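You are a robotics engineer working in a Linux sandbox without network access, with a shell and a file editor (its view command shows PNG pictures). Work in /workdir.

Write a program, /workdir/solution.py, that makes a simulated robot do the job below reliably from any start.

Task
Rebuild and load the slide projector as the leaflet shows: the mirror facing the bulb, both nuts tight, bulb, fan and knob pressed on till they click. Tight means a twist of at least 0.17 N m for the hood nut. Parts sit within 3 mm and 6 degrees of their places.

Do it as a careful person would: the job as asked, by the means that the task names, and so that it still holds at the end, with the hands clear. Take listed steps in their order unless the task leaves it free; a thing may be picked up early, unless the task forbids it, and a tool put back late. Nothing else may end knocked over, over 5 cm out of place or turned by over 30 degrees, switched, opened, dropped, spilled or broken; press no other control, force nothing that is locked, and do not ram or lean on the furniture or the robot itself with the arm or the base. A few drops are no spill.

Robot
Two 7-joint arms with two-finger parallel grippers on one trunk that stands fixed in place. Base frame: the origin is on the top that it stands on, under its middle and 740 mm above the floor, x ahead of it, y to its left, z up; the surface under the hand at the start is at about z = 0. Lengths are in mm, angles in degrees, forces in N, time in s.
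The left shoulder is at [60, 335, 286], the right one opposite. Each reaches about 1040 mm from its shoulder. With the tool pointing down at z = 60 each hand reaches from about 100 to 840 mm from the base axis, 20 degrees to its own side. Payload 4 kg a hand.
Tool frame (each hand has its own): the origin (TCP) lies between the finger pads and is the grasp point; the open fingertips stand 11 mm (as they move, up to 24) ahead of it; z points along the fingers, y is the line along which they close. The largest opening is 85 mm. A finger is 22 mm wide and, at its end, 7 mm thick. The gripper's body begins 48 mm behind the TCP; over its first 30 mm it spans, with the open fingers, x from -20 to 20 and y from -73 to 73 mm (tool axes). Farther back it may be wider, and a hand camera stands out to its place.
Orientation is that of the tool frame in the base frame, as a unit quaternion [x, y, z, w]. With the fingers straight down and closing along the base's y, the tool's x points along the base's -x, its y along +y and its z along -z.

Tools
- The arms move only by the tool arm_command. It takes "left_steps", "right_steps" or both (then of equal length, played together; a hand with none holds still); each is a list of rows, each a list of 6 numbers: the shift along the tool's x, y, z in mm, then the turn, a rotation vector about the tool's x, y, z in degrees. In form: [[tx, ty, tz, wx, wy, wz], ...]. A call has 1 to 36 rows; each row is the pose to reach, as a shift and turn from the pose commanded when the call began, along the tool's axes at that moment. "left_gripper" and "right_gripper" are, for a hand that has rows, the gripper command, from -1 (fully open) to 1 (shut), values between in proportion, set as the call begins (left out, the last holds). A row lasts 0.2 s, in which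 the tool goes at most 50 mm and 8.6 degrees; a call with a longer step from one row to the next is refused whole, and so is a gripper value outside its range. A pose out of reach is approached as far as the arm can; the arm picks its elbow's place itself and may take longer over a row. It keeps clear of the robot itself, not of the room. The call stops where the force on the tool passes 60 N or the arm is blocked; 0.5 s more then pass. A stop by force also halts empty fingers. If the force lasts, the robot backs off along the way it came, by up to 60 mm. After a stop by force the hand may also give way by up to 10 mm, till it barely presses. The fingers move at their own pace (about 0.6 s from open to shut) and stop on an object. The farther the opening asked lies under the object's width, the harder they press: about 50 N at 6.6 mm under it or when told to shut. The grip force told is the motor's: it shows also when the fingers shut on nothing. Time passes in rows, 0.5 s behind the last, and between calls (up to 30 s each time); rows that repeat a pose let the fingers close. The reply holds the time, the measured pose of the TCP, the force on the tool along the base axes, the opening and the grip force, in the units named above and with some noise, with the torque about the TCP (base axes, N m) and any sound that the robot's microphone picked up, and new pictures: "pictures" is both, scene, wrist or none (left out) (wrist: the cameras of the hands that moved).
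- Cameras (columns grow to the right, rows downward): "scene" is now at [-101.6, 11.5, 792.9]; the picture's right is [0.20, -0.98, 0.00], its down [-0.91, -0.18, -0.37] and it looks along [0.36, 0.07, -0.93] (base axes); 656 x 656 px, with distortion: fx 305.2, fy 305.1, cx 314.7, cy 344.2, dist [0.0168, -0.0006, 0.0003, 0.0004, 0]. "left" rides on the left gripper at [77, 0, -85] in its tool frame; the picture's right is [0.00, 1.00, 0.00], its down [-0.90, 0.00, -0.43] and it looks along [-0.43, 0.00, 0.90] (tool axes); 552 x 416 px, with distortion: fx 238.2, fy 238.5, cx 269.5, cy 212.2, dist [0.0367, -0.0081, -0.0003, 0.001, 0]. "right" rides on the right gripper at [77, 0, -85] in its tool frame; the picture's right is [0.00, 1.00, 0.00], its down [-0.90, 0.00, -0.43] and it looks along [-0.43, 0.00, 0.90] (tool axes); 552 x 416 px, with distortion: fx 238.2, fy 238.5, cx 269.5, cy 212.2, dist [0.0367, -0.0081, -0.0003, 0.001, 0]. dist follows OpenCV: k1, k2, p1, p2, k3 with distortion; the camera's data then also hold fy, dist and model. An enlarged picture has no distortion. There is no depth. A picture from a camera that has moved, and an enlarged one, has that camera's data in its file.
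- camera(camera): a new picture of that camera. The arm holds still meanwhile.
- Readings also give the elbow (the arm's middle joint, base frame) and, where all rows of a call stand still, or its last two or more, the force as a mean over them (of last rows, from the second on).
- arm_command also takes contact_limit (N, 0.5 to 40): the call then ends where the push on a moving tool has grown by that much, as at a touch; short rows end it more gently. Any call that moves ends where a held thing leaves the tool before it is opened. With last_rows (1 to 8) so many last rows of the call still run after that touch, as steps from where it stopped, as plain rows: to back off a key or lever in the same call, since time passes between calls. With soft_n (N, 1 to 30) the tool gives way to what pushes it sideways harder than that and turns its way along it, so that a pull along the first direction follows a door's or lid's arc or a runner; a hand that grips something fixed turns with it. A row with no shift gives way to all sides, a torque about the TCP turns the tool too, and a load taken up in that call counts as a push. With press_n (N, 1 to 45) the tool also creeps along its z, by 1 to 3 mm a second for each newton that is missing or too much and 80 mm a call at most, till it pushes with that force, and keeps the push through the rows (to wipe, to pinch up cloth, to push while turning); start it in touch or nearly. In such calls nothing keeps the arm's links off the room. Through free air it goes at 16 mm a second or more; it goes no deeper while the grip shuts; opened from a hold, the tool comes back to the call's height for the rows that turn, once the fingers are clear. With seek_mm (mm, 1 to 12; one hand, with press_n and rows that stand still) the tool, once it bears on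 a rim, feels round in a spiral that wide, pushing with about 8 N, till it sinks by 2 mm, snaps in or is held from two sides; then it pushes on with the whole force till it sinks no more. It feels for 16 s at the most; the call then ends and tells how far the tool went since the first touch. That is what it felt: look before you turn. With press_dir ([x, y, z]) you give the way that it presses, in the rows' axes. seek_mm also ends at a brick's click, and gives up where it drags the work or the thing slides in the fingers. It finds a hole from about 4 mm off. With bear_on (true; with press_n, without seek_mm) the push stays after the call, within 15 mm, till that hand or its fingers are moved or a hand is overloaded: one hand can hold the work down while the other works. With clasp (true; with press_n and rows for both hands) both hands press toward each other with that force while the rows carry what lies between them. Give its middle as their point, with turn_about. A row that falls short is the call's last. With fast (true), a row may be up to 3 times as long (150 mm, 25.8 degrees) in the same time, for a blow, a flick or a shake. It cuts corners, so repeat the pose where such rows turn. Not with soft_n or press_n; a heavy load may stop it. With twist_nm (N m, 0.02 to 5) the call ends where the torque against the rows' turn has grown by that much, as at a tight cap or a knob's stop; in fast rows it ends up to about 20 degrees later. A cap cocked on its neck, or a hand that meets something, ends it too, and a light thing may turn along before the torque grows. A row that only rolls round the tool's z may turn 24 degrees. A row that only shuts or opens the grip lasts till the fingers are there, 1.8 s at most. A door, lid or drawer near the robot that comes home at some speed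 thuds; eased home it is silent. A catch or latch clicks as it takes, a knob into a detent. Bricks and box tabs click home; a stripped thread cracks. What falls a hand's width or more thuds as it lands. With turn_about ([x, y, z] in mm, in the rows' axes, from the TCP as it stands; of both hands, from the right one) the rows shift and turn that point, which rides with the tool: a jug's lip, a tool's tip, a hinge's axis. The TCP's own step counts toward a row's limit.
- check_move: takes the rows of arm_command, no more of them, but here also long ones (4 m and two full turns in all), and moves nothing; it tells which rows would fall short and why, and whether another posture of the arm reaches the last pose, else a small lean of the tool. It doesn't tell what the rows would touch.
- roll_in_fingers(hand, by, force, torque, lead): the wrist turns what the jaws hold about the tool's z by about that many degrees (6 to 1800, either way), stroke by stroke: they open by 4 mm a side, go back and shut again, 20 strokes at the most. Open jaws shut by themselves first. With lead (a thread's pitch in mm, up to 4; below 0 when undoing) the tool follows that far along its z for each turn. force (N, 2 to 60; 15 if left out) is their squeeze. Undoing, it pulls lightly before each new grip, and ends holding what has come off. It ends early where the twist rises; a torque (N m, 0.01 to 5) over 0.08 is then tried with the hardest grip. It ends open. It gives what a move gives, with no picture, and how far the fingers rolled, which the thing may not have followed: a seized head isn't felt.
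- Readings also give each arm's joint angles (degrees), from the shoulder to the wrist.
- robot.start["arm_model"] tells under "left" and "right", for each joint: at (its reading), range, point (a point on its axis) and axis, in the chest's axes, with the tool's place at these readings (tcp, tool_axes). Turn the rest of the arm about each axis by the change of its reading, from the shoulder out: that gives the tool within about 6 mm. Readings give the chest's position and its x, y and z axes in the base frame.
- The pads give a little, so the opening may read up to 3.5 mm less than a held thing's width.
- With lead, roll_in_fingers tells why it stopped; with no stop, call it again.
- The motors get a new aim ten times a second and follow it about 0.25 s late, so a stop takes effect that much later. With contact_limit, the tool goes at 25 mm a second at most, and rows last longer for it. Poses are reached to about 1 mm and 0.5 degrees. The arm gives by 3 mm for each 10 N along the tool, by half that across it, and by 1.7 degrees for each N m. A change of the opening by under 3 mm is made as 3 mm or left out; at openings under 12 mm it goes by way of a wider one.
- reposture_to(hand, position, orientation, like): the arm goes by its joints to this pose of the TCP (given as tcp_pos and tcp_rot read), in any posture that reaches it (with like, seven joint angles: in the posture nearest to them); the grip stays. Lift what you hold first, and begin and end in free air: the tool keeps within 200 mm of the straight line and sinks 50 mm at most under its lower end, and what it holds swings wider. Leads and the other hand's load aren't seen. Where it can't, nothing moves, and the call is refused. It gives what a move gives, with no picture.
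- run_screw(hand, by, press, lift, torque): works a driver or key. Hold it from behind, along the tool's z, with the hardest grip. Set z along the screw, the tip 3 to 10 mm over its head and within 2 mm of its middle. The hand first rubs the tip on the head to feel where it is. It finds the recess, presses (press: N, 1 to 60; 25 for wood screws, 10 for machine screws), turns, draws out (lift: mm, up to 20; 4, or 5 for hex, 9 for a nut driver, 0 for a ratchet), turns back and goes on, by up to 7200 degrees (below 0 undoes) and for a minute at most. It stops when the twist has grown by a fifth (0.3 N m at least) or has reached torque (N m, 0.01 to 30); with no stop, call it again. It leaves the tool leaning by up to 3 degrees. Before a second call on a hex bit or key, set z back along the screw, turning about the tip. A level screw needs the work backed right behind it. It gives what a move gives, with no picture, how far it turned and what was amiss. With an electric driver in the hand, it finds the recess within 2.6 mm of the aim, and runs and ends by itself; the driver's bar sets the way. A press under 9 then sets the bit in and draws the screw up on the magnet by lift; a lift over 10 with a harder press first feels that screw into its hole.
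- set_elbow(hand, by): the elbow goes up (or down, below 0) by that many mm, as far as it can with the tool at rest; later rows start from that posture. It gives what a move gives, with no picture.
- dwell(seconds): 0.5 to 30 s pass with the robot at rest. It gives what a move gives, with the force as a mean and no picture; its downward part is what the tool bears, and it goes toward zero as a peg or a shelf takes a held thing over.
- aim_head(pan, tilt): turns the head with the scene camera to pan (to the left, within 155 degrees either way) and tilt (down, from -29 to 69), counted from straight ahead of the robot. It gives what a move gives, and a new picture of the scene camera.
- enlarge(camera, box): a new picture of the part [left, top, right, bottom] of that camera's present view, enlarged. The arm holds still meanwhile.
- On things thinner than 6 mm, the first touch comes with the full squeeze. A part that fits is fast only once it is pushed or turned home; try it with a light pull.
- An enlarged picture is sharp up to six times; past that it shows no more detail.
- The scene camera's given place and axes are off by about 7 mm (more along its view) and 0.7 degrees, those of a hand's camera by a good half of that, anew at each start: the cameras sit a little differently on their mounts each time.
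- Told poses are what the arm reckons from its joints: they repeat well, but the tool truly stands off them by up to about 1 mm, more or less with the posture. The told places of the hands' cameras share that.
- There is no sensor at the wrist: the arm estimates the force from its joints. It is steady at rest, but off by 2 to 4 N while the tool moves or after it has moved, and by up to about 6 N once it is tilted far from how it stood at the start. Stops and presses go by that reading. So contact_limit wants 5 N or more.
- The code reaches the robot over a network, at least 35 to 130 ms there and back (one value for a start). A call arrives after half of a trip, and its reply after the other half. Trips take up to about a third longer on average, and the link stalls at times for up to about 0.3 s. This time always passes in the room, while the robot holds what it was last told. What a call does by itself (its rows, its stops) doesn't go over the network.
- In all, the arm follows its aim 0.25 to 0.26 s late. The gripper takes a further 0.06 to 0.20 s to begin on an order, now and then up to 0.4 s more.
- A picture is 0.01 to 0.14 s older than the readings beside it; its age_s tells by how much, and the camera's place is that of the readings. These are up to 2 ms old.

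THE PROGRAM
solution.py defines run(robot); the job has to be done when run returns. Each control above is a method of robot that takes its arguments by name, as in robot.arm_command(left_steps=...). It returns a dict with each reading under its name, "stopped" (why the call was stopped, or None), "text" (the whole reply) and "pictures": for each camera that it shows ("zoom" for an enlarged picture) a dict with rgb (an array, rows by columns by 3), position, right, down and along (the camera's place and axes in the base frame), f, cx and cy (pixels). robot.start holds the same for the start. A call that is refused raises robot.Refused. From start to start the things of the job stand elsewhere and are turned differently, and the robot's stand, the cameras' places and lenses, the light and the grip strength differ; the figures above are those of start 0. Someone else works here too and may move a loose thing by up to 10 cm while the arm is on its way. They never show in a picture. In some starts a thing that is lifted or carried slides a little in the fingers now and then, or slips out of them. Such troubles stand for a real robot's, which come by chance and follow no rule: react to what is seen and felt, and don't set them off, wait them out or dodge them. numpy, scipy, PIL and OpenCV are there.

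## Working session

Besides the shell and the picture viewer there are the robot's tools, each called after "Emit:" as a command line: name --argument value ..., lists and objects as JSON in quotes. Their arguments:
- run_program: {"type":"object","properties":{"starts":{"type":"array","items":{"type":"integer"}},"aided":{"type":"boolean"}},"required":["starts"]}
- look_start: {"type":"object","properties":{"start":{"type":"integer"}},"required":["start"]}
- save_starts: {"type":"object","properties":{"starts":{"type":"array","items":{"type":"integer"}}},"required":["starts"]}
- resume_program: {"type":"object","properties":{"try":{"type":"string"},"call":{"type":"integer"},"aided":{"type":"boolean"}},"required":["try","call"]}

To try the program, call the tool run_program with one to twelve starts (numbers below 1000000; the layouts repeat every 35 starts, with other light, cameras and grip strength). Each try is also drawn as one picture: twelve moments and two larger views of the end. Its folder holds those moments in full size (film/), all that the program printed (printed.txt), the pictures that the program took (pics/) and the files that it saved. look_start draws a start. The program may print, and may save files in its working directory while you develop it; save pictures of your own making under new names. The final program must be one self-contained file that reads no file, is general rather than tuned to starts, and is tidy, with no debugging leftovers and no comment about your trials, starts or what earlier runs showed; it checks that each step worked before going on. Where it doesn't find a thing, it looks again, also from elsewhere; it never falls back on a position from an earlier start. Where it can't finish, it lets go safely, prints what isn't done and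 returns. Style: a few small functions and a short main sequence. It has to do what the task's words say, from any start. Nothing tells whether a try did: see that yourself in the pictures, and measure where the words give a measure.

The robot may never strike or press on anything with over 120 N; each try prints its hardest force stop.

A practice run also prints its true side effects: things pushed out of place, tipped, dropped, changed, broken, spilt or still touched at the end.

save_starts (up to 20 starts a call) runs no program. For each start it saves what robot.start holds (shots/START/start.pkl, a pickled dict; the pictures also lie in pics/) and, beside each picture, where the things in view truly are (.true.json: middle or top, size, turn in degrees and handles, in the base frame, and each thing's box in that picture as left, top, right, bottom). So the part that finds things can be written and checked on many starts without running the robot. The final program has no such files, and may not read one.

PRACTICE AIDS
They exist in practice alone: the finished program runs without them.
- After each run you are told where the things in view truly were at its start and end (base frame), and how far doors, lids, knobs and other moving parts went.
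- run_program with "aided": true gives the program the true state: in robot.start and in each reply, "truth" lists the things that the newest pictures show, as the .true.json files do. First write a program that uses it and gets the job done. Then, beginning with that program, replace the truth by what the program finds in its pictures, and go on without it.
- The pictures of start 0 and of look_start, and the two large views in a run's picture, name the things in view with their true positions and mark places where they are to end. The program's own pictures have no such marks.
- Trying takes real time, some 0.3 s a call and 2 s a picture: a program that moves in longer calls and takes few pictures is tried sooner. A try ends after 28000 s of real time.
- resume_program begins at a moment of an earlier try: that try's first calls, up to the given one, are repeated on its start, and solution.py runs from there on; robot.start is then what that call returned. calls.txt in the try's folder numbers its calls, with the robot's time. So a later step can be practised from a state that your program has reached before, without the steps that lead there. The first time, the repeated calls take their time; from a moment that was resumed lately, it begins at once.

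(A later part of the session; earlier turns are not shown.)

```bash
cd /workdir; ./lg 020_start0 "checkpoint fan" v | cut -c1-420; echo; ./lg 020_start6 "checkpoint fan" v | tail -32 | cut -c1-420
```

```text
==== checkpoint fan call 69 cpu 46.95 
plan bulb 5.41 left 3 False 
 #70 t=210.9 left 36 [ -52.4 -328.4 60.5 -15. 32.4 47.8] {'left_gripper': 0.27} -> [529.2, 420.2, 108.2] F[-1.9, -1.2, 0.0] o31.0 q[-53 52 -39 89 -4 58 109] 
refit bulb 1.25 [-0.45 2.03 0.08] [ 0. -0. 0.97] [8]
 #72 t=213.0 left 6 [13.4 1. 78. 0.6 -0. -0.8] -> [534.7, 364.6, 52.1] F[-3.5, -0.5, -1.0] o31.0 q[-48 56 -38 95 -4 45 107] 
 #73 t=215.0 left 7 [-14.4 -0.1 20.5 0.1 0.1 -0. ] {'contact_limit': 8} -> [534.6, 364.8, 26.5] F[-1.4, 0.5, -0.1] o31.0 q[-47 59 -37 95 -3 42 108] 
 #74 t=216.4 left 3 [0. 0. 0. 0. 0. 0.] {'left_gripper': 1.0} -> [534.7, 364.9, 26.7] F[-0.9, 0.5, 0.2] o17.6 q[-47 59 -37 95 -3 42 108] 
 #75 t=217.7 left 4 [ 17.2 0.1 -24.6 -0. 0. -0. ] -> [534.5, 364.7, 56.9] F[-2.3, 0.4, -0.7] o17.6 q[-48 56 -39 95 -4 45 106] 
 #76 t=225.6 left 36 [287. 213.5 57.1 -12.8 -83.2 -35.5] -> [359.8, 70.3, 174.9] F[0.1, -1.2, 2.4] o17.6 q[ 37 60 -11 56 7 117 4] 
 #77 t=226.9 left 3 [37.7 6.7 25.5 4.2 -2. -5. ] -> [357.1, 64.4, 175.8] F[-1.3, -2.7, 0.3] o17.6 q[ 48 60 10 56 -3 117 12] ['left hand out of reach, approached as far as the arm can: row 1 (row 1: joint 6 at its end (1 is at the shoulder); short by 6.0 mm and 4.0 degrees)']
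Traceback (most recent call last):
 File "solution.py", line 1273, in run
 bench.install(part)
 ~~~~~~~~~~~~~^^^^^^
 File "solution.py", line 1144, in install
 gap = self.insert(arm, grip, part, spin)
 File "solution.py", line 1050, in insert
 self.go(arm, shift(z=35) @ tool(seat.depth + 4))
 ~~~~~~~^^^^^^^^^^^^^^^^^^^^^^^^^^^^^^^^^^^^^^^^^
 File "solution.py", line 891, in go
 arm.swing(goal, relief, load, **options)
 ~~~~~~~~~^^^^^^^^^^^^^^^^^^^^^^^^^^^^^^^
 File "solution.py", line 843, in swing
 self.reach(*path, goal, **options)
 ~~~~~~~~~~^^^^^^^^^^^^^^^^^^^^^^^^
 File "solution.py", line 821, in reach
 raise Trouble(f'the {self.name} arm fell short')
<run_path>.Trouble: the left arm fell short
 
==== checkpoint fail_bulb call 77 cpu 47.93 

 #80 t=245.8 right 3 [0. 0. 0. 0. 0. 0.] {'right_gripper': 0.41} -> [548.2, -358.2, 26.7] F[-0.2, -0.4, 0.7] o25.2 q[ -3 50 6 85 -11 56 -16] 
 #81 t=247.4 right 5 [ -6.1 0. -29.4 -0. 0. -0. ] -> [547.8, -358.3, 56.6] F[-0.5, -0.7, 0.6] o25.2 q[ -2 48 7 84 -11 60 -16] 
plan bulb 0.53 left 1 False 
 #82 t=253.7 right 25 [-160. 333.8 -317.4 1.9 11.5 17.7] -> [301.7, -600.9, 400.9] F[0.8, -0.2, -0.5] o25.2 q[-32 6 20 83 -2 91 3] 
 #83 t=261.9 left 36 [-324.7 734.4 77.9 -18. 43.4 58.2] {'left_gripper': 0.27} -> [629.4, -134.5, 323.9] F[-2.5, 1.1, 1.2] o30.8 q[ 57 38 10 65 33 48 -53] 
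 #84 t=265.3 left 14 [-230.8 229. 58.3 -17.4 1.3 9.1] {'left_gripper': 0.27} -> [468.5, -312.6, 97.9] F[-1.2, 0.9, 0.2] o30.8 q[ 79 56 22 78 40 17 -78] 
refit bulb 1.24 [-1.1 0.63 -0.13] [0. 0. 0.62] [10]
 #86 t=267.8 left 7 [15.7 1. 82.4 0.3 0.1 -0.3] -> [527.7, -348.6, 50.5] F[-0.9, -0.5, 0.1] o30.8 q[ 70 66 15 62 38 21 -71] 
 #87 t=269.6 left 6 [-17.6 -0.7 17.6 0.3 0.1 -0.3] {'contact_limit': 8} -> [528.0, -348.2, 25.2] F[-0.8, 0.5, -0.1] o30.8 q[ 71 69 17 61 38 19 -74] 
 #88 t=271.2 left 3 [0. 0. 0. 0. 0. 0.] {'left_gripper': 1.0} -> [528.3, -348.3, 25.5] F[-1.1, -0.1, -0.1] o17.6 q[ 71 69 18 62 38 18 -74] 
 #89 t=272.6 left 4 [ 21.2 0.3 -21.2 -0. -0. -0. ] -> [527.8, -348.6, 56.3] F[-1.4, 0.0, 0.0] o17.6 q[ 71 66 16 62 38 21 -72] 
 #90 t=277.9 left 30 [-167.1 -237.9 -279.4 0.3 -89.6 -17.9] -> [417.4, 9.3, 279.4] F[0.8, -0.2, -3.1] o17.6 q[ 36 50 -10 43 3 117 -36] ['left hand out of reach, approached as far as the arm can: row 22 (row 22: joint 6 at its end (1 is at the shoulder); short by 15.0 mm and 6.0 degrees)']
Traceback (most recent call last):
 File "solution.py", line 1273, in run
 bench.install(part)
 ~~~~~~~~~~~~~^^^^^^
 File "solution.py", line 1144, in install
 gap = self.insert(arm, grip, part, spin)
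 File "solution.py", line 1050, in insert
 self.go(arm, shift(z=35) @ tool(seat.depth + 4))
 ~~~~~~~^^^^^^^^^^^^^^^^^^^^^^^^^^^^^^^^^^^^^^^^^
 File "solution.py", line 891, in go
 arm.swing(goal, relief, load, **options)
 ~~~~~~~~~^^^^^^^^^^^^^^^^^^^^^^^^^^^^^^^
 File "solution.py", line 843, in swing
 self.reach(*path, goal, **options)
 ~~~~~~~~~~^^^^^^^^^^^^^^^^^^^^^^^^
 File "solution.py", line 821, in reach
 raise Trouble(f'the {self.name} arm fell short')
<run_path>.Trouble: the left arm fell short
 
==== checkpoint fail_bulb call 90 cpu 54.09 
```

View /workdir/runs/020_start3/film.png

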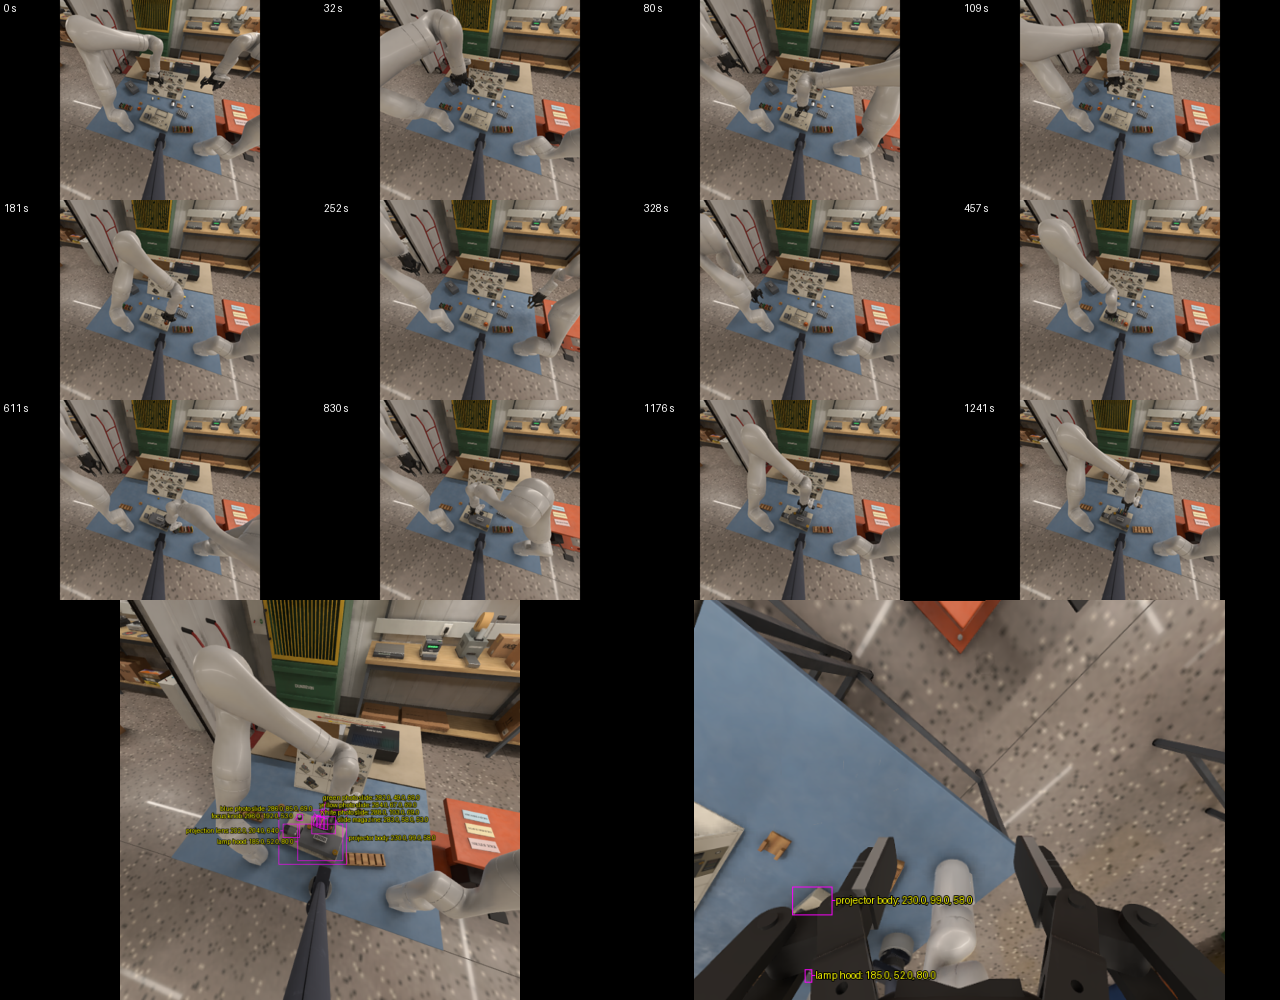

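```bash
cd /workdir; ./lg 020_start1 "checkpoint lens" v | grep -v '^ File\|~~\|^ self\|^ bench\|^ raise' | cut -c1-520; echo; ./lg 020_start4 "checkpoint lens" v | grep -v '^ File\|~~\|^ self\|^ bench\|^ raise'| cut -c1-520;  ./lg 020_start4 "checkpoint hood" v | grep -v '^ File\|~~\|^ self\|^ bench\|^ raise'| head -22 | cut -c1-520
```

```text
==== checkpoint lens call 309 cpu 77.57 
plan magazine 4.30 left 0 False 
 #310 t=1083.2 right 28 [-495.8 43.8 -288.2 -4.6 -2.7 139.3] -> [301.9, -599.4, 399.7] F[-1.7, 0.3, -0.8] o54.4 q[-17 7 37 84 -4 91 5] 
 #311 t=1089.7 left 26 [-342.8 485.6 261.7 0.1 0.3 131. ] {'left_gripper': -0.64} -> [431.1, 20.6, 137.0] F[1.4, 0.3, -0.2] o70.0 q[43 34 5 94 -4 53 46] 
refit magazine 1.10 [-0.04 -0.79 0.64] [-0.04 -0.01 0.63] [89]
 #313 t=1091.9 left 6 [ 0.8 -0.4 73.8 0. 0. -0.7] -> [431.8, 19.7, 63.7] F[-0.7, 0.5, -0.5] o70.0 q[43 40 6 97 -5 43 47] 
 #314 t=1093.9 left 7 [-0.1 0.1 25.5 0.1 0.1 -0.2] {'contact_limit': 8} -> [432.2, 19.5, 37.7] F[-1.2, 0.2, -1.3] o70.0 q[43 43 5 98 -6 39 47] 
 #315 t=1095.8 left 3 [0. 0. 0. 0. 0. 0.] {'left_gripper': 1.0} -> [432.2, 19.4, 38.0] F[-1.7, 0.3, -1.2] o57.2 q[43 43 5 98 -6 39 47] 
 #316 t=1097.3 left 5 [ -0. 0. -30. 0. 0. 0.] -> [432.0, 19.3, 68.2] F[-1.3, 0.4, -1.2] o57.2 q[43 40 5 97 -5 43 46] 
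 #317 t=1098.8 left 15 [-92. 275.1 -56.1 -0. -0. 6.4] -> [423.1, 17.6, 172.1] F[1.4, -0.5, 0.3] o2.4 q[45 30 7 92 -4 58 45] ['stopped in row 4 (left hand): the held thing left the tool; the commanded pose is now the measured one']
Traceback (most recent call last):
<run_path>.Trouble: it slipped out of the fingers
 
==== checkpoint fail_magazine call 317 cpu 78.56 

==== checkpoint lens call 265 cpu 75.52 
plan magazine 1.68 left 0 False 
 #266 t=804.1 right 34 [-155.9 -656.6 -254.2 0.4 -0.2 -133.6] -> [300.3, -599.7, 400.8] F[-0.8, 1.8, -1.1] o53.5 q[-34 6 17 83 -2 91 3] 
 #267 t=811.3 left 31 [-566.2 519.4 263.8 0.2 -0.1 110.1] {'left_gripper': -0.64} -> [308.2, -169.1, 137.4] F[0.3, 0.8, 0.5] o70.3 q[ 54 44 -17 76 13 62 -10] 
refit magazine 1.20 [-0.59 -0.1 1.03] [0.05 0.02 0.03] [80]
 #269 t=813.4 left 5 [ 0.2 -1.6 74. 0.1 0. -0.3] -> [309.3, -168.0, 63.5] F[0.8, 0.3, 0.9] o70.3 q[ 55 49 -15 80 14 52 -12] 
 #270 t=815.4 left 7 [ 0.5 -0.1 25.1 0.1 -0.1 0.1] {'contact_limit': 8} -> [310.9, -168.2, 38.8] F[0.0, -0.6, 2.3] o70.3 q[ 55 51 -14 81 15 50 -12] 
 #271 t=817.0 left 3 [0. 0. 0. 0. 0. 0.] {'left_gripper': 1.0} -> [310.7, -168.5, 39.2] F[0.2, 0.4, 4.1] o57.1 q[ 55 51 -14 81 15 50 -12] 
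 #272 t=818.4 left 4 [ -0. -0.1 -30. -0. 0. -0. ] -> [310.2, -168.0, 68.0] F[1.1, -0.6, 0.6] o26.9 q[ 55 48 -15 80 14 53 -12] ['stopped in row 4 (left hand): the held thing left the tool; the commanded pose is now the measured one']
Traceback (most recent call last):
<run_path>.Trouble: it slipped out of the fingers
 
==== checkpoint fail_magazine call 272 cpu 76.42 
==== checkpoint hood call 191 cpu 66.47 
plan rear nut 0.54 right 0 False 
 #192 t=490.1 left 33 [ -2.2 542.1 -204.5 13.6 6.4 130.6] -> [300.5, 600.9, 398.3] F[0.7, 0.9, 0.8] o31.2 q[-30 6 22 83 -3 91 4] 
 #193 t=495.5 right 23 [-274.6 -465.8 271.5 -0. 0.1 -86.1] {'right_gripper': 0.11} -> [461.8, -83.0, 128.9] F[0.6, 1.4, -0.3] o37.7 q[37 33 9 97 -6 50 12] 
refit rear nut 1.24 [ 0.06 0.79 -0.12] [ 0. -0. -0.42] [55]
 #195 t=497.7 right 6 [-0.3 -0.6 75.5 0.1 -0.2 0.5] -> [460.7, -83.4, 53.4] F[-0.7, 0.4, -1.7] o37.7 q[ 37 40 8 100 -9 40 14] 
 #196 t=499.7 right 7 [ 1.3 -0.1 25. -0.1 0.3 0. ] {'contact_limit': 8} -> [461.9, -82.3, 28.5] F[-0.2, 2.5, -1.0] o37.7 q[ 37 43 8 101 -9 36 14] 
 #197 t=501.3 right 3 [0. 0. 0. 0. 0. 0.] {'right_gripper': 1.0} -> [461.9, -82.4, 28.5] F[-0.1, 2.5, -0.8] o24.7 q[ 37 43 8 101 -9 36 14] 
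 #198 t=502.7 right 4 [ 0. 0.1 -30. -0. -0. 0. ] -> [461.5, -82.9, 58.5] F[-0.8, 2.3, -1.8] o24.7 q[ 37 40 8 101 -8 40 14] 
 #199 t=504.3 right 10 [ 29.7 -108.6 -124.4 0. 0. -6.1] -> [458.1, -61.7, 163.1] F[-1.1, 0.3, -0.5] o0.0 q[40 31 9 92 -6 57 10] ['stopped in row 5 (right hand): the held thing left the tool; the commanded pose is now the measured one']
Traceback (most recent call last):
<run_path>.Trouble: it slipped out of the fingers
 
==== checkpoint fail_rear_nut call 199 cpu 68.08 
 #200 t=505.5 right 3 [ 0. 0. -80. 0. 0. -0.] {'right_gripper': -1.0} -> [458.6, -61.6, 243.5] F[-0.9, 2.1, -1.1] o84.7 q[40 26 9 84 -4 70 9] 
after rear nut [56]
alltruth [('projector body', [285.0, 97.0, 58.0], 0), ('red-framed mirror', [360.0, 56.0, 63.0], 0), ('condenser lens', [305.0, 56.0, 63.0], 0), ('green heat filter', [280.0, 57.0, 63.0], 0), ('condenser lens', [256.0, 57.0, 63.0], 0), ('lamp hood', [337.0, 57.0, 80.0], 0), ('projection lens', [543.0, -381.0, 23.0], 5), ('slide 
==== checkpoint rear_nut call 201 cpu 68.10 
```

```bash
cd /workdir; for s in 1 3 4 7 8 9; do echo == $s; grep -A1 '^held' runs/020_start$s/log.txt | grep -v '^--' | paste - - | sed 's/  */ /g; s/truth err(tool)/| T/' | awk '{k=$2$3; if(k!=p) print; p=k}' | cut -c1-170; done
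```

```text
== 1
held fan 0.65 [-0.7 0.58 1.35 -0.22 0.18 -0.06] 0.64 [2]	| T [-0.49 -1.41 -1.8 ] tilt 0 mine 0.33 
held fan 0.61 [-0.28 0.14 0.45 0.19 0.39 -0.12] 0.60 [4]	| T [-0.71 -1.64 -2.27] tilt 0 mine 0.68 
held bulb 0.66 [ 0.62 -0.13 1.13 -0.04 2.09 -0.13] 0.66 [9]	| T [1.17 0.48 0.16] tilt 90 mine 87.88 
held bulb 0.53 [ 0.7 0.17 -0.03 -0.22 -4.59 0.14] 0.50 [11]	| T [-2.12 -0.44 -2.38] tilt 0 mine 4.78 
held bulb 0.54 [-0. 0.08 -0.08 -0.01 0.1 -0.02] 0.54 [13]	| T [-2.6 -0.28 -1.53] tilt 4 mine 0.02 
held mirror 0.79 [-0.05 -0.13 0.04 -0.74 -0.43 -0.11] 0.79 [20]	| T [ 0.27 -0.47 -0.78] tilt 1 mine 0.82 
held mirror 0.84 [-0.08 -0.02 0.19 -0.1 0.06 -0. ] 0.84 [22]	| T [ 0.71 -0.65 -0.07] tilt 0 mine 0.16 
held rear condenser 0.79 [ 0.05 0.24 0.43 0.45 -0.95 0.17] 0.79 [27]	| T [ 0.02 -1.13 -1.28] tilt 1 mine 0.51 
held heat filter 0.72 [ 0.41 0.18 0.27 0.64 -0.7 0.08] 0.72 [36]	| T [-0.45 -0.83 -1.41] tilt 1 mine 0.67 
held front condenser 0.78 [ 0.24 -0.02 2.97 -0.08 0.09 -0.04] 0.74 [45]	| T [ 0.78 -0.62 -0.22] tilt 1 mine 0.16 
held hood 0.87 [-0.25 0.72 0.81 -0.12 -0.17 -0.34] 0.87 [53]	| T [ 0.07 -0.31 -0.87] tilt 0 mine 0.15 
held rear nut 0.85 [-0.07 -0.24 0.02 -0.09 -0.04 -0.04] 0.85 [60]	pin body 0.49 [ 0.37 0.03 0.04 -0.03] [0.58 0.81 0.58 0.27] [61]
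held front nut 0.84 [ 0. -0.16 0.07 -0.05 -0.18 0.01] 0.84 [69]	pin body 0.83 [-0.55 -0.84 -0.21 -0.46] [0.1 0.11 0.17 0.06] [70]
held knob 0.80 [ 0.31 -0.1 -0.04 0.01 -0.18 -0. ] 0.80 [76]	pin body 0.79 [ 0.22 -0.21 -0.22 0.06] [0.08 0.14 0.22 0.07] [77]
held knob 0.79 [ 0.03 -0.02 -0.05 0.05 -0.03 0.01] 0.79 [78]	pin body 0.82 [-0. -0.14 -0.15 0.03] [0.08 0.13 0.19 0.07] [79]
held lens 0.82 [-0.51 -0.08 -0.02 0.17 -4.33 0.07] 0.48 [83]	| T [-0.18 -0.32 0.49] tilt 5 mine 4.25 
held lens 0.79 [ 0.02 -0.04 -0.01 0.15 0.05 -0.02] 0.79 [85]	| T [-0.28 -0.11 0.33] tilt 3 mine 0.36 
== 3
held fan 0.70 [-0.14 0. -0.01 -0.15 0.19 -0.15] 0.68 [2]	| T [ 0.58 -0.11 0.29] tilt 0 mine 0.20 
held fan 0.67 [ 0.07 -0. -0.2 -0.04 0.13 -0.05] 0.67 [4]	| T [-0.03 -0.33 1.03] tilt 0 mine 0.10 
held bulb 0.54 [-0.15 0.19 0.19 -0.11 1.27 -0.15] 0.53 [9]	| T [-1.3 0.44 -0.1 ] tilt 90 mine 91.60 
held bulb 0.67 [ 0.88 -0.36 0.98 0.57 -0.38 -0.44] 0.45 [11]	| T [-0.49 0.23 -0.3 ] tilt 1 mine 0.88 
held bulb 0.56 [-0.07 0.01 -0.05 0.11 -0.67 -0.1 ] 0.56 [13]	| T [-0.5 -0.13 -0.53] tilt 1 mine 0.61 
held bulb 0.53 [ 0.02 -0.02 -0.03 0.01 0.01 0. ] 0.53 [15]	| T [-0.8 0.13 -0.5 ] tilt 1 mine 0.25 
held mirror 0.77 [-0.75 0.01 0.87 -0.11 -0.32 0.09] 0.68 [20]	| T [ 0.9 0.39 -0.04] tilt 0 mine 0.18 
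held mirror 0.78 [-0.42 0.02 0.55 -0.14 0.16 -0.11] 0.75 [22]	| T [ 1.51 -0.24 -0.43] tilt 0 mine 0.28 
held rear condenser 0.65 [-0.38 0.04 0.44 0.01 -0.76 -0.01] 0.65 [27]	| T [0.63 0.51 0.44] tilt 0 mine 0.89 
held heat filter 0.79 [-0.11 -0.16 -0.07 -0.12 -0.25 -0.17] 0.79 [34]	| T [ 0.7 -0.01 0.27] tilt 1 mine 0.84 
held front condenser 0.77 [-0.2 -0.12 -0.19 -0.77 0.46 0.01] 0.77 [41]	| T [ 0.64 -0.1 -0.3 ] tilt 2 mine 1.17 
held hood 0.84 [ 0.06 -0.12 -1.09 0.09 0.03 0.16] 0.84 [49]	| T [ 0.14 -0.01 1.48] tilt 0 mine 0.51 
held hood 0.85 [ 0.03 0.01 -0.04 -0.13 0.02 -0.03] 0.85 [51]	| T [-0.25 0.25 1.04] tilt 0 mine 0.06 
held rear nut 0.89 [0.06 0.1 0.4 0.01 0.06 0.01] 0.89 [56]	pin body 0.47 [ 0.07 0.15 -0. -0.03] [0.75 0.84 0.58 0.33] [57]
held front nut 0.86 [0.16 0.07 0.48 0.03 0.14 0.01] 0.86 [63]	pin body 0.79 [-0.35 0.47 -1.06 0.56] [0.09 0.07 0.21 0.06] [64]
held knob 0.76 [-0.08 0.12 0.03 0.06 0.13 -0.01] 0.76 [70]	pin body 0.81 [-0.45 -1.11 -0.52 0.04] [0.17 0.21 0.32 0.1 ] [71]
held lens 0.80 [ 0. 0.14 -0.08 0.03 0.03 0.1 ] 0.80 [77]	| T [-0.25 -0.49 -0.66] tilt 0 mine 0.30 
held lens 0.78 [-0.03 0.03 0.02 -0.03 -0.06 0.01] 0.78 [79]	| T [-0.1 -0.46 -0.17] tilt 1 mine 0.22 
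held magazine 0.57 [-0.19 0.2 0.41 0.15 -0.67 -0.14] 0.57 [84]	| T [ 2.24 0.22 -2.11] tilt 0 mine 0.55 
held magazine 0.58 [-0.03 0.1 0.04 -0.16 0.02 -0.18] 0.58 [86]	| T [ 2.55 -0.18 -2.05] tilt 0 mine 0.37 
held white slide 0.87 [-0.13 -0.03 -0.23 0.23 -0.35 -0.19] 0.87 [91]	| T [ 0.51 -0.31 1.28] tilt 0 mine 0.36 
held blue slide 0.76 [-0.2 -0.02 -0.14 0.03 -0.7 0.04] 0.76 [101]	| T [ 0.3 -0.16 1.28] tilt 0 mine 1.07 
held yellow slide 0.92 [-0.35 -0.09 -0.28 0.12 -0.29 0.12] 0.88 [111]	| T [-0.12 0.23 1.06] tilt 0 mine 0.49 
held green slide 0.72 [-0.6 -0.09 -0.43 -0.2 -0.83 0.23] 0.72 [124]	| T [-0.05 -0.07 0.86] tilt 0 mine 0.97 
held red slide 0.86 [-0.09 -0.04 0.05 -0.1 -0.24 0.1 ] 0.86 [134]	| T [0.1 0.34 1.72] tilt 0 mine 0.67 
held orange slide 0.81 [-0.16 -0.07 0.05 -0.03 -0.17 0.18] 0.80 [144]	| T [-0.21 0.06 0.87] tilt 0 mine 0.24 
== 4
held fan 0.54 [-0.1 -0.16 0.06 -0.11 0.13 0. ] 0.55 [2]	| T [-0.45 -0.09 -0.43] tilt 1 mine 0.30 
held fan 0.58 [ 0.44 -0.14 -0.81 -0.08 -1.66 -1.89] 0.53 [4]	| T [-0.34 0.46 0.02] tilt 2 mine 1.99 
held bulb 0.68 [-0.26 -0.49 0.56 -0. 0.47 -0.09] 0.68 [9]	| T [-1.74 0.36 0.82] tilt 90 mine 90.60 
held bulb 0.53 [ 0.6 -0.09 -0.12 0.18 -5. -0.13] 0.45 [11]	| T [-0.73 -0.07 -1.24] tilt 0 mine 4.79 
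held bulb 0.66 [ 0.03 -0.03 -0.35 0.12 0.82 -0.1 ] 0.66 [13]	| T [-1.01 0.41 -0.94] tilt 5 mine 0.98 
held bulb 0.63 [ 0.12 -0.06 -0.32 0.07 1.34 -0.04] 0.63 [15]	| T [-1.23 0.55 -0.62] tilt 4 mine 1.20 
held mirror 0.90 [-0.64 -0.43 0.5 0.15 -0.08 0.29] 0.90 [20]	| T [-0.97 0.59 -1.06] tilt 0 mine 0.18 
held mirror 0.92 [-1.1 -0.11 1.32 -0.02 0.41 0.06] 0.89 [22]	| T [ 0.09 1. -2.3 ] tilt 0 mine 0.26 
held rear condenser 0.73 [-0.29 -0.24 0.39 0.17 -0.12 0.37] 0.73 [27]	| T [0.54 0.19 0.09] tilt 0 mine 0.24 
held heat filter 0.86 [ 0.19 -0.01 0.34 -0.03 -0.45 0.08] 0.86 [34]	| T [ 0.47 -0.18 -0.21] tilt 0 mine 0.69 
held front condenser 0.84 [ 0.07 0.06 -0.17 0.38 -0.57 0.01] 0.84 [41]	| T [ 0.29 -0.61 -0.27] tilt 1 mine 0.67 
held hood 0.90 [-0.14 -0.26 -0.25 0.05 0.01 0.29] 0.90 [49]	| T [ 0.65 0.32 -0.1 ] tilt 0 mine 0.01 
held front nut 0.87 [-1.04 -0.66 0.79 -0. -0.13 0. ] 0.84 [58]	pin body 0.60 [-0.37 -0.09 -0.22 -0.33] [0.16 0.12 0.41 0.08] [59]
held knob 0.77 [ 0.06 -0.62 0.27 -0.2 -0.04 0.01] 0.76 [67]	pin body 0.78 [ 1.93 0.82 -0.06 0.01] [0.12 0.12 0.26 0.09] [68]
held knob 0.78 [ 0.03 -0.05 -0. 0.12 0.11 0.01] 0.78 [69]	pin body 0.73 [ 0.19 -0.12 -0.11 -0.04] [0.18 0.16 0.25 0.12] [70]
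held lens 0.81 [ 0.99 -0.66 -0.08 -0.2 -0.2 -0.04] 0.81 [74]	| T [ 0.19 0.58 -0.07] tilt 0 mine 0.20 
held lens 0.80 [-0. -0.03 0.05 0.05 0.12 0.01] 0.79 [76]	| T [-0.07 -0.01 0.32] tilt 0 mine 0.21 
== 7
held fan 0.73 [-0.47 0.42 0.82 -0.01 -0.07 -0. ] 0.73 [2]	| T [-0.43 -0.92 -1.99] tilt 0 mine 0.34 
held fan 0.72 [ 0.05 0.08 0.01 0.07 -0.12 -0.07] 0.71 [4]	| T [ 0.05 -1.01 -1.79] tilt 0 mine 0.61 
held bulb 0.79 [0.16 0.39 0.92 0.18 0.28 0.28] 0.79 [9]	| T [-0.18 0.34 -1.5 ] tilt 1 mine 0.47 
held bulb 0.84 [-0.19 0.01 0.38 0.1 -0.11 0.09] 0.84 [11]	| T [ 0.99 -0.4 -2.28] tilt 0 mine 0.12 
held bulb 0.82 [-0.09 -0.05 0.21 -0.16 0.05 -0.2 ] 0.80 [13]	| T [ 0.8 -0.2 -2.25] tilt 1 mine 0.42 
held mirror 0.86 [-0.5 0.32 1.19 -0.24 -0.7 -0.14] 0.84 [18]	| T [ 0.03 -0.65 -2.48] tilt 0 mine 1.04 
held mirror 0.88 [-0.55 0.08 0.69 0.07 0.29 -0.17] 0.87 [20]	| T [ 1.03 -0.33 -3.58] tilt 1 mine 0.22 
held mirror 0.87 [ 0.4 0.01 -0.48 0.14 0.12 0.15] 0.87 [22]	| T [-0.13 -0.08 -3.1 ] tilt 0 mine 0.28 
held rear condenser 0.78 [ 0.16 0.22 0.92 -0.22 -0.65 -0.14] 0.78 [27]	| T [-0.15 -0.13 -2.13] tilt 0 mine 0.80 
held heat filter 0.83 [-0.43 0.04 0.1 0.43 -0.57 -0.06] 0.83 [34]	| T [-0.41 -0.02 -1.16] tilt 0 mine 0.55 
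held front condenser 0.77 [ 0.24 0.1 -0.15 0.8 -0.19 0.07] 0.77 [41]	| T [-0.07 -0.11 -2.51] tilt 1 mine 0.53 
held hood 0.89 [-0.48 0.54 0.85 -0.22 -0. -0.33] 0.89 [49]	| T [ 0.8 -0.56 -1.5 ] tilt 0 mine 0.49 
held hood 0.90 [-0. 0.02 -0.01 0.09 -0.04 -0.01] 0.90 [51]	| T [ 0.43 -0.34 -1.89] tilt 0 mine 0.15 
held rear nut 0.90 [0.1 0.39 0.88 0.1 0.25 0.01] 0.90 [56]	pin body 0.30 [ 0.16 1.04 -0.08 -0.19] [0.57 1.01 0.59 0.34] [57]
held front nut 0.90 [ 0.39 -0.08 0.17 -0.05 -0.33 0.02] 0.90 [63]	pin body 0.78 [-0.17 -2.62 -0.65 -0.26] [0.1 0.13 0.18 0.06] [64]
held knob 0.72 [-0.06 -0.18 -0.22 -0.1 0.13 0.01] 0.72 [70]	| T [ 0.76 0.49 -0.51] tilt 0 mine 0.40 
held knob 0.75 [-0.09 -0.02 0.2 0.02 0.18 0.01] 0.75 [72]	| T [ 1.27 -0.06 -0.42] tilt 0 mine 0.07 
held knob 0.74 [ 0.01 -0.01 0.04 0.05 0.08 0.01] 0.74 [74]	| T [ 1.58 0.25 -0.87] tilt 0 mine 0.02 
== 8
held fan 0.69 [-0.28 0.57 0.35 -0.11 0.24 0. ] 0.69 [2]	| T [ 0.4 -1.2 -0.61] tilt 0 mine 0.03 
held fan 0.70 [-0.14 0.07 0.2 0.17 -0.03 -0.02] 0.70 [4]	| T [ 0.79 -0.53 -0.91] tilt 0 mine 0.15 
held bulb 0.74 [ 0.38 0.51 -0.19 0.21 0.12 0.35] 0.74 [9]	| T [ 1.18 -0.68 -1.74] tilt 1 mine 0.47 
held bulb 0.76 [ 0.15 0.06 -0.17 -0. 0.15 0.01] 0.76 [11]	| T [ 0.87 -0.15 -1.25] tilt 0 mine 0.09 
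held bulb 0.80 [ 0.09 0.04 -0.1 -0.06 0.05 -0.02] 0.80 [13]	| T [ 0.86 -0.74 -0.84] tilt 0 mine 0.08 
held mirror 0.91 [-0.22 0.51 0.35 0.26 -0.64 -0.25] 0.91 [18]	| T [ 0.78 -0.13 -1.04] tilt 0 mine 0.65 
held mirror 0.92 [-0.17 0.12 0.39 0.11 0.18 -0.1 ] 0.92 [20]	| T [ 1.01 -0.31 -1.98] tilt 1 mine 0.05 
held mirror 0.87 [-0.08 -0. 0.1 0.06 0.07 -0.07] 0.87 [22]	| T [ 1.18 -0.99 -1.5 ] tilt 1 mine 0.23 
held rear condenser 0.90 [-0.53 0.36 1.45 0.63 -0.27 -0.46] 0.88 [27]	| T [ 1.64 -0.43 -1.92] tilt 1 mine 0.64 
held heat filter 0.91 [-0.14 0.38 0.3 0.22 -0.65 -0.16] 0.91 [36]	| T [ 0.02 -0.27 -1.38] tilt 1 mine 0.87 
held front condenser 0.90 [-0.31 0.48 -0.12 0.24 -0.49 -0.3 ] 0.90 [43]	| T [ 1.28 -0.81 -1.67] tilt 1 mine 1.00 
held hood 0.82 [-0.23 0.55 0.33 -0.02 -0.02 0.01] 0.82 [52]	| T [ 0.31 -0.76 -0.22] tilt 0 mine 0.35 
held hood 0.79 [ 0.01 0.03 -0. -0.05 0.02 -0.01] 0.79 [54]	| T [ 0.72 -0.62 -0.62] tilt 0 mine 0.36 
held rear nut 0.78 [-0.06 0.6 0.11 0.18 0.03 -0.01] 0.78 [59]	| T [ 14.68 600.74 155.3 ] tilt 0 mine 0.62 
held front nut 0.84 [-0.12 0.4 0.35 0.16 0.34 -0.03] 0.84 [66]	| T [-0.02 -0.94 -0.37] tilt 0 mine 0.11 
held knob 0.79 [-0.24 -0.08 -0.26 -0. 0.19 0.01] 0.79 [73]	| T [-0.14 0.16 -0. ] tilt 0 mine 0.26 
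held knob 0.81 [ 0.01 -0.03 0.01 0.06 -0.18 0.01] 0.81 [75]	| T [-0.23 0.16 -0.61] tilt 0 mine 0.14 
held lens 0.86 [ 0.27 -0.1 0.14 0.01 0.18 0.36] 0.86 [80]	| T [-0.17 0.26 -0.33] tilt 0 mine 0.22 
held lens 0.84 [0. 0. 0.01 0.01 0.01 0.02] 0.84 [82]	| T [ 0.19 -0.22 0.23] tilt 0 mine 0.18 
held magazine 0.57 [-0.11 0.09 -0.18 -0.17 -0.77 -0.02] 0.57 [87]	| T [ 1.22 -0.55 -1.58] tilt 0 mine 0.44 
held magazine 0.58 [ 0.01 0. -0. -0.02 0.06 -0.08] 0.58 [89]	| T [ 1.26 -0.28 -1.87] tilt 1 mine 0.04 
held white slide 0.96 [ 0.02 0.42 0.09 -0.25 -0.45 -0.12] 0.96 [94]	| T [ 0.85 -0.93 -0.38] tilt 0 mine 0.37 
== 9
held fan 0.71 [-0.12 -0.36 0.47 -0.02 0.9 -0.11] 0.70 [2]	| T [0.39 0.45 0.05] tilt 0 mine 1.07 
held fan 0.72 [ 0. -0.08 0.03 0.08 -0.24 0.01] 0.72 [4]	| T [0.71 0.6 0.49] tilt 1 mine 0.36 
held bulb 0.63 [-0.28 0.16 0.35 -0.13 0.89 -0.23] 0.63 [11]	| T [-1.64 -0.25 1.09] tilt 90 mine 91.08 
held bulb 0.66 [-0.28 -0.26 -0.02 0.4 -1.89 -0.3 ] 0.66 [13]	| T [-0.06 0.24 -1.08] tilt 1 mine 1.86 
held bulb 0.62 [ 0.12 -0.06 -0.18 0.08 -0.54 -0.05] 0.62 [15]	| T [-0.44 0.5 -0.92] tilt 2 mine 0.45 
held mirror 0.94 [-0.85 -0.17 1.35 0.12 -0.16 0.01] 0.89 [20]	| T [ 1.35 0.58 -1.19] tilt 0 mine 0.18 
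held mirror 0.91 [ 0.27 -0.09 -0.38 -0.01 -0.15 0.05] 0.89 [22]	| T [ 0.82 0.56 -0.51] tilt 0 mine 0.32 
held rear condenser 0.87 [-0.09 0.09 0.38 0.37 -0.57 -0.35] 0.87 [27]	| T [-0.41 -1.43 -0.51] tilt 1 mine 0.64 
held heat filter 0.80 [ 0.23 -0.03 0.3 0.28 -0.72 -0.13] 0.80 [34]	| T [-0.95 -0.39 -0.38] tilt 0 mine 0.38 
held front condenser 0.73 [-0.34 -0.24 -0.03 -0.65 0.11 -0.18] 0.73 [41]	| T [ 1.61 -0.02 -1.16] tilt 1 mine 0.44 
held hood 0.91 [-0.11 0.19 0.18 0.27 -0.04 -0.09] 0.91 [48]	| T [-0.03 -1.05 -0.62] tilt 0 mine 0.39 
held hood 0.92 [ 0.03 0.04 -0.01 -0.01 0.04 0.08] 0.92 [50]	| T [-0.49 -0.7 -0.71] tilt 0 mine 0.09 
held rear nut 0.80 [-0.17 -0.35 0.02 -0.05 0.32 -0.01] 0.80 [55]	pin body 0.40 [-0.59 -0.55 -0. -0.13] [0.29 0.3 0.5 0.23] [56]
held front nut 0.88 [-0.26 -0.26 -0.1 0.11 -0.31 -0.03] 0.88 [64]	pin body 0.65 [ 1.12 0.27 0.28 -0.18] [0.32 0.26 0.37 0.15] [65]
held knob 0.73 [-0.06 -0.3 -0.08 -0.07 -0.04 0.02] 0.73 [71]	pin body 0.76 [0.77 1.01 0.17 0.06] [0.13 0.12 0.29 0.09] [72]
held knob 0.75 [ 0.03 -0.06 -0.06 0.09 -0.25 0.01] 0.75 [73]	pin body 0.71 [-0.11 -0.04 0.22 -0.03] [0.17 0.15 0.28 0.11] [74]
held lens 0.73 [ 0.16 -0.28 -0.21 0.17 0.04 0.53] 0.73 [78]	| T [-0.09 0.68 0.13] tilt 1 mine 0.32 
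held lens 0.74 [ 0.1 -0.03 -0.02 0.08 0.08 -0.02] 0.74 [80]	| T [0.38 0.19 0.34] tilt 0 mine 0.50 
held magazine 0.58 [0.25 0.38 0.51 0.13 0.51 0.28] 0.58 [85]	| T [ 0.04 -0.4 0.97] tilt 0 mine 0.62 
held magazine 0.61 [ 0.11 0.01 -0.15 -0.09 0.15 -0.07] 0.61 [87]	| T [ 0.05 -0.23 0.82] tilt 1 mine 0.21 
held white slide 0.96 [-0.25 0.18 -0.07 -0.09 -0.34 -0.08] 0.96 [94]	| T [-0.58 -1.17 -0.1 ] tilt 0 mine 0.24 
held blue slide 0.82 [-0.21 0.13 -0.14 -0.18 -0.55 -0.22] 0.82 [107]	| T [ 0.35 -0.58 -1.03] tilt 0 mine 0.62 
held yellow slide 0.95 [ 0.01 0.25 -0.2 -0.45 -0.33 -0.05] 0.95 [120]	| T [ 0.15 -0.42 -0.05] tilt 0 mine 0.35 
held green slide 0.92 [ 0.02 0.14 -0.02 -0.1 -0.37 -0.2 ] 0.92 [133]	| T [-0.13 -0.58 -0.76] tilt 0 mine 0.47 
held red slide 0.95 [-0. 0.11 0.14 -0.02 -0.44 -0.2 ] 0.95 [149]	| T [ 0.21 -1.09 -0.1 ] tilt 0 mine 0.50 
held orange slide 0.94 [-0.2 0.21 0.22 -0.11 -0.54 -0.07] 0.94 [165]	| T [ 0.51 -0.74 -0.71] tilt 0 mine 0.72 
```

```bash
cd /workdir; W=230 ./lg 020_start7 "checkpoint front_nut" v | grep -v '^ File\|~~\|^ self\|^ bench\|^ raise' | head -40; ./dm 020_start7 2 0.6 69 71 73 75
```

```text
==== checkpoint front_nut call 234 cpu 64.74 
plan knob 0.71 right 0 False 
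 #235 t=871.7 right 19 [-56.6 465.4 74.3 -0. 1.1 -6. ] {'right_gripper': 0.03} -> [397.9, -285.9, 126.5] F[2.8, 0.5, 0.5] o41.0 q[ 4 20 -3 121 2 39 17] 
refit knob 1.26 [ 0.18 -0.1 -0.37] [ 0. 0.01 -0.56] [69]
 #237 t=874.2 right 7 [ 2.4 1.2 74.1 0. -0.1 0.3] -> [401.0, -285.3, 52.6] F[2.3, -0.2, 1.0] o41.0 q[ 5 31 -2 125 3 24 16] 
 #238 t=876.2 right 7 [-0.5 0.4 25.2 0. -0.1 0.3] {'contact_limit': 8} -> [401.2, -286.3, 27.6] F[2.1, -1.3, 0.3] o41.0 q[ 6 34 -2 126 3 20 16] 
 #239 t=877.8 right 3 [0. 0. 0. 0. 0. 0.] {'right_gripper': 1.0} -> [400.9, -286.5, 27.7] F[2.5, -0.7, 0.1] o28.1 q[ 6 34 -2 126 3 20 16] 
 #240 t=879.1 right 4 [ -0.1 -0. -30. -0. -0. 0. ] -> [401.4, -286.5, 57.5] F[1.6, -0.3, 1.4] o28.1 q[ 5 30 -2 124 3 26 16] 
 #241 t=883.4 right 18 [ 12.3 -405.9 -63.6 -0.1 -0. -36.2] -> [235.3, 84.3, 122.3] F[1.2, -0.3, 0.5] o28.1 q[ 58 32 -14 101 10 48 -14] 
held knob 0.72 [-0.06 -0.18 -0.22 -0.1 0.13 0.01] 0.72 [70]
truth err(tool) [ 0.76 0.49 -0.51] tilt 0 mine 0.40 
pin body 0.79 [-0.05 -0.17 -0.71 0.07] [0.06 0.1 0.2 0.05] [71]
 #243 t=885.6 right 7 [ 0. 0.6 26.2 0.1 -0.4 -0.1] {'contact_limit': 8} -> [235.7, 83.8, 95.6] F[1.7, 0.2, 0.0] o28.1 q[ 58 35 -13 102 10 44 -14] 
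held knob 0.75 [-0.09 -0.02 0.2 0.02 0.18 0.01] 0.75 [72]
truth err(tool) [ 1.27 -0.06 -0.42] tilt 0 mine 0.07 
pin body 0.77 [ 0.03 -0.12 -0.66 0.02] [0.04 0.08 0.13 0.04] [73]
 #245 t=887.0 right 3 [ 0.4 -0.1 9.2 -0. -0.1 -0.1] {'contact_limit': 8} -> [235.9, 84.5, 86.4] F[0.8, -0.1, 0.9] o28.1 q[ 58 36 -13 102 11 43 -14] 
 #246 t=889.0 right 15 [-0.1 0.1 27. -0. -0.1 -0.1] {'contact_limit': 12} -> [236.0, 84.3, 81.1] F[1.2, -0.4, 0.8] o28.1 q[ 58 37 -13 103 11 42 -15] ["stopped in row 7 (right hand): TOUCH"]
gap (0, 0) 9.74 [-0.16 0.25 9.74] 
 #247 t=890.2 right 3 [-0.3 -0.2 -5.3 -0. -0.1 -0.1] -> [235.3, 84.4, 86.5] F[0.9, -0.2, 0.0] o28.1 q[ 58 36 -13 102 11 43 -15] 
 #248 t=891.3 right 3 [-0.1 0.5 -9.9 -0. -0.1 -0.1] {'contact_limit': 8} -> [235.3, 83.7, 96.2] F[1.1, -0.1, -0.3] o28.1 q[ 58 35 -13 102 11 45 -14] 
held knob 0.74 [ 0.01 -0.01 0.04 0.05 0.08 0.01] 0.74 [74]
truth err(tool) [ 1.58 0.25 -0.87] tilt 0 mine 0.02 
pin body 0.77 [ 0.18 0.07 -0.9 -0.01] [0.04 0.08 0.13 0.04] [75]
 #250 t=892.9 right 4 [ 0.6 0.3 10. -0. 0. 0.4] {'contact_limit': 8} -> [236.3, 84.0, 86.6] F[0.1, 0.2, 1.0] o28.1 q[ 58 36 -13 102 11 43 -14] 
 #251 t=895.0 right 15 [ 0.1 -0.4 27.4 -0. 0. -0.1] {'contact_limit': 12} -> [236.2, 84.4, 81.3] F[0.5, -0.4, 0.5] o28.1 q[ 58 37 -13 102 11 43 -15] ["stopped in row 7 (right hand): TOUCH"]
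gap (0, 0) 10.13 [-0.37 0.38 10.13] 
 #252 t=895.9 right 2 [-0.6 -0.2 -4.9 -0. 0. -0.1] -> [234.9, 84.2, 86.5] F[1.1, 0.8, -0.2] o28.1 q[ 58 36 -13 102 11 43 -14] 
 #253 t=896.9 right 2 [-1.5 0.9 0.3 -0. 0. -0.1] {'contact_limit': 8} -> [235.5, 82.3, 86.3] F[0.8, 0.4, -0.7] o28.1 q[ 58 36 -13 103 11 43 -14] 
 #254 t=898.7 right 15 [ 0.2 -0.5 27.1 -0. 0. -0.1] {'contact_limit': 12} -> [235.8, 82.4, 82.2] F[1.5, -0.3, 0.6] o28.1 q[ 58 36 -13 103 11 42 -14] ["stopped in row 6 (right hand): TOUCH"]
gap (1.8, 0) 11.03 [ 1.61 -0.1 11.03] 
 #255 t=899.6 right 2 [-0.4 -0.7 -4. -0. 0. -0.1] -> [234.5, 81.9, 86.2] F[1.7, 0.1, -0.3] o28.1 q[ 58 36 -13 103 11 43 -14] 
 #256 t=900.6 right 2 [ 4.3 0.2 -0. -0.1 0.1 0.4] {'contact_limit': 8} -> [236.3, 86.1, 86.3] F[2.3, -0.3, -0.2] o28.1 q[ 58 36 -13 102 11 44 -14] 
 #257 t=902.4 right 15 [ 0.1 0.6 27.1 -0.1 0.1 -0.1] {'contact_limit': 12} -> [237.3, 86.5, 82.0] F[2.2, 0.3, 0.8] o28.1 q[ 58 37 -13 102 11 43 -14] ["stopped in row 6 (right hand): TOUCH"]
gap (-1.8, 0) 10.84 [-2.4 1.52 10.84] 
 #258 t=903.4 right 2 [-1.1 -0.2 -4.2 -0.1 0.1 -0.1] -> [236.2, 85.0, 86.1] F[1.1, 0.6, -0.6] o28.1 q[ 58 36 -13 102 11 43 -14] 
 #259 t=904.3 right 2 [-1. 1.7 -0.1 -0.1 0.1 -0.1] {'contact_limit': 8} -> [237.0, 83.4, 86.6] F[0.9, 0.3, -0.8] o28.1 q[ 58 36 -13 103 11 43 -15] 
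 #260 t=906.2 right 15 [ 0.2 0.1 27.4 0.4 -0.2 -0.1] {'contact_limit': 12} -> [237.0, 83.4, 82.3] F[0.9, -0.6, 0.5] o28.1 q[ 58 36 -12 103 11 42 -15] ["stopped in row 6 (right hand): TOUCH"]
gap (0, 1.6) 11.13 [ 0.68 1.34 11.13] 
 #261 t=907.1 right 2 [-0. 0.3 -3.9 0.4 -0.2 -0.1] -> [237.1, 83.4, 86.6] F[1.7, -0.6, -0.8] o28.1 q[ 58 36 -13 102 11 43 -14] 
```

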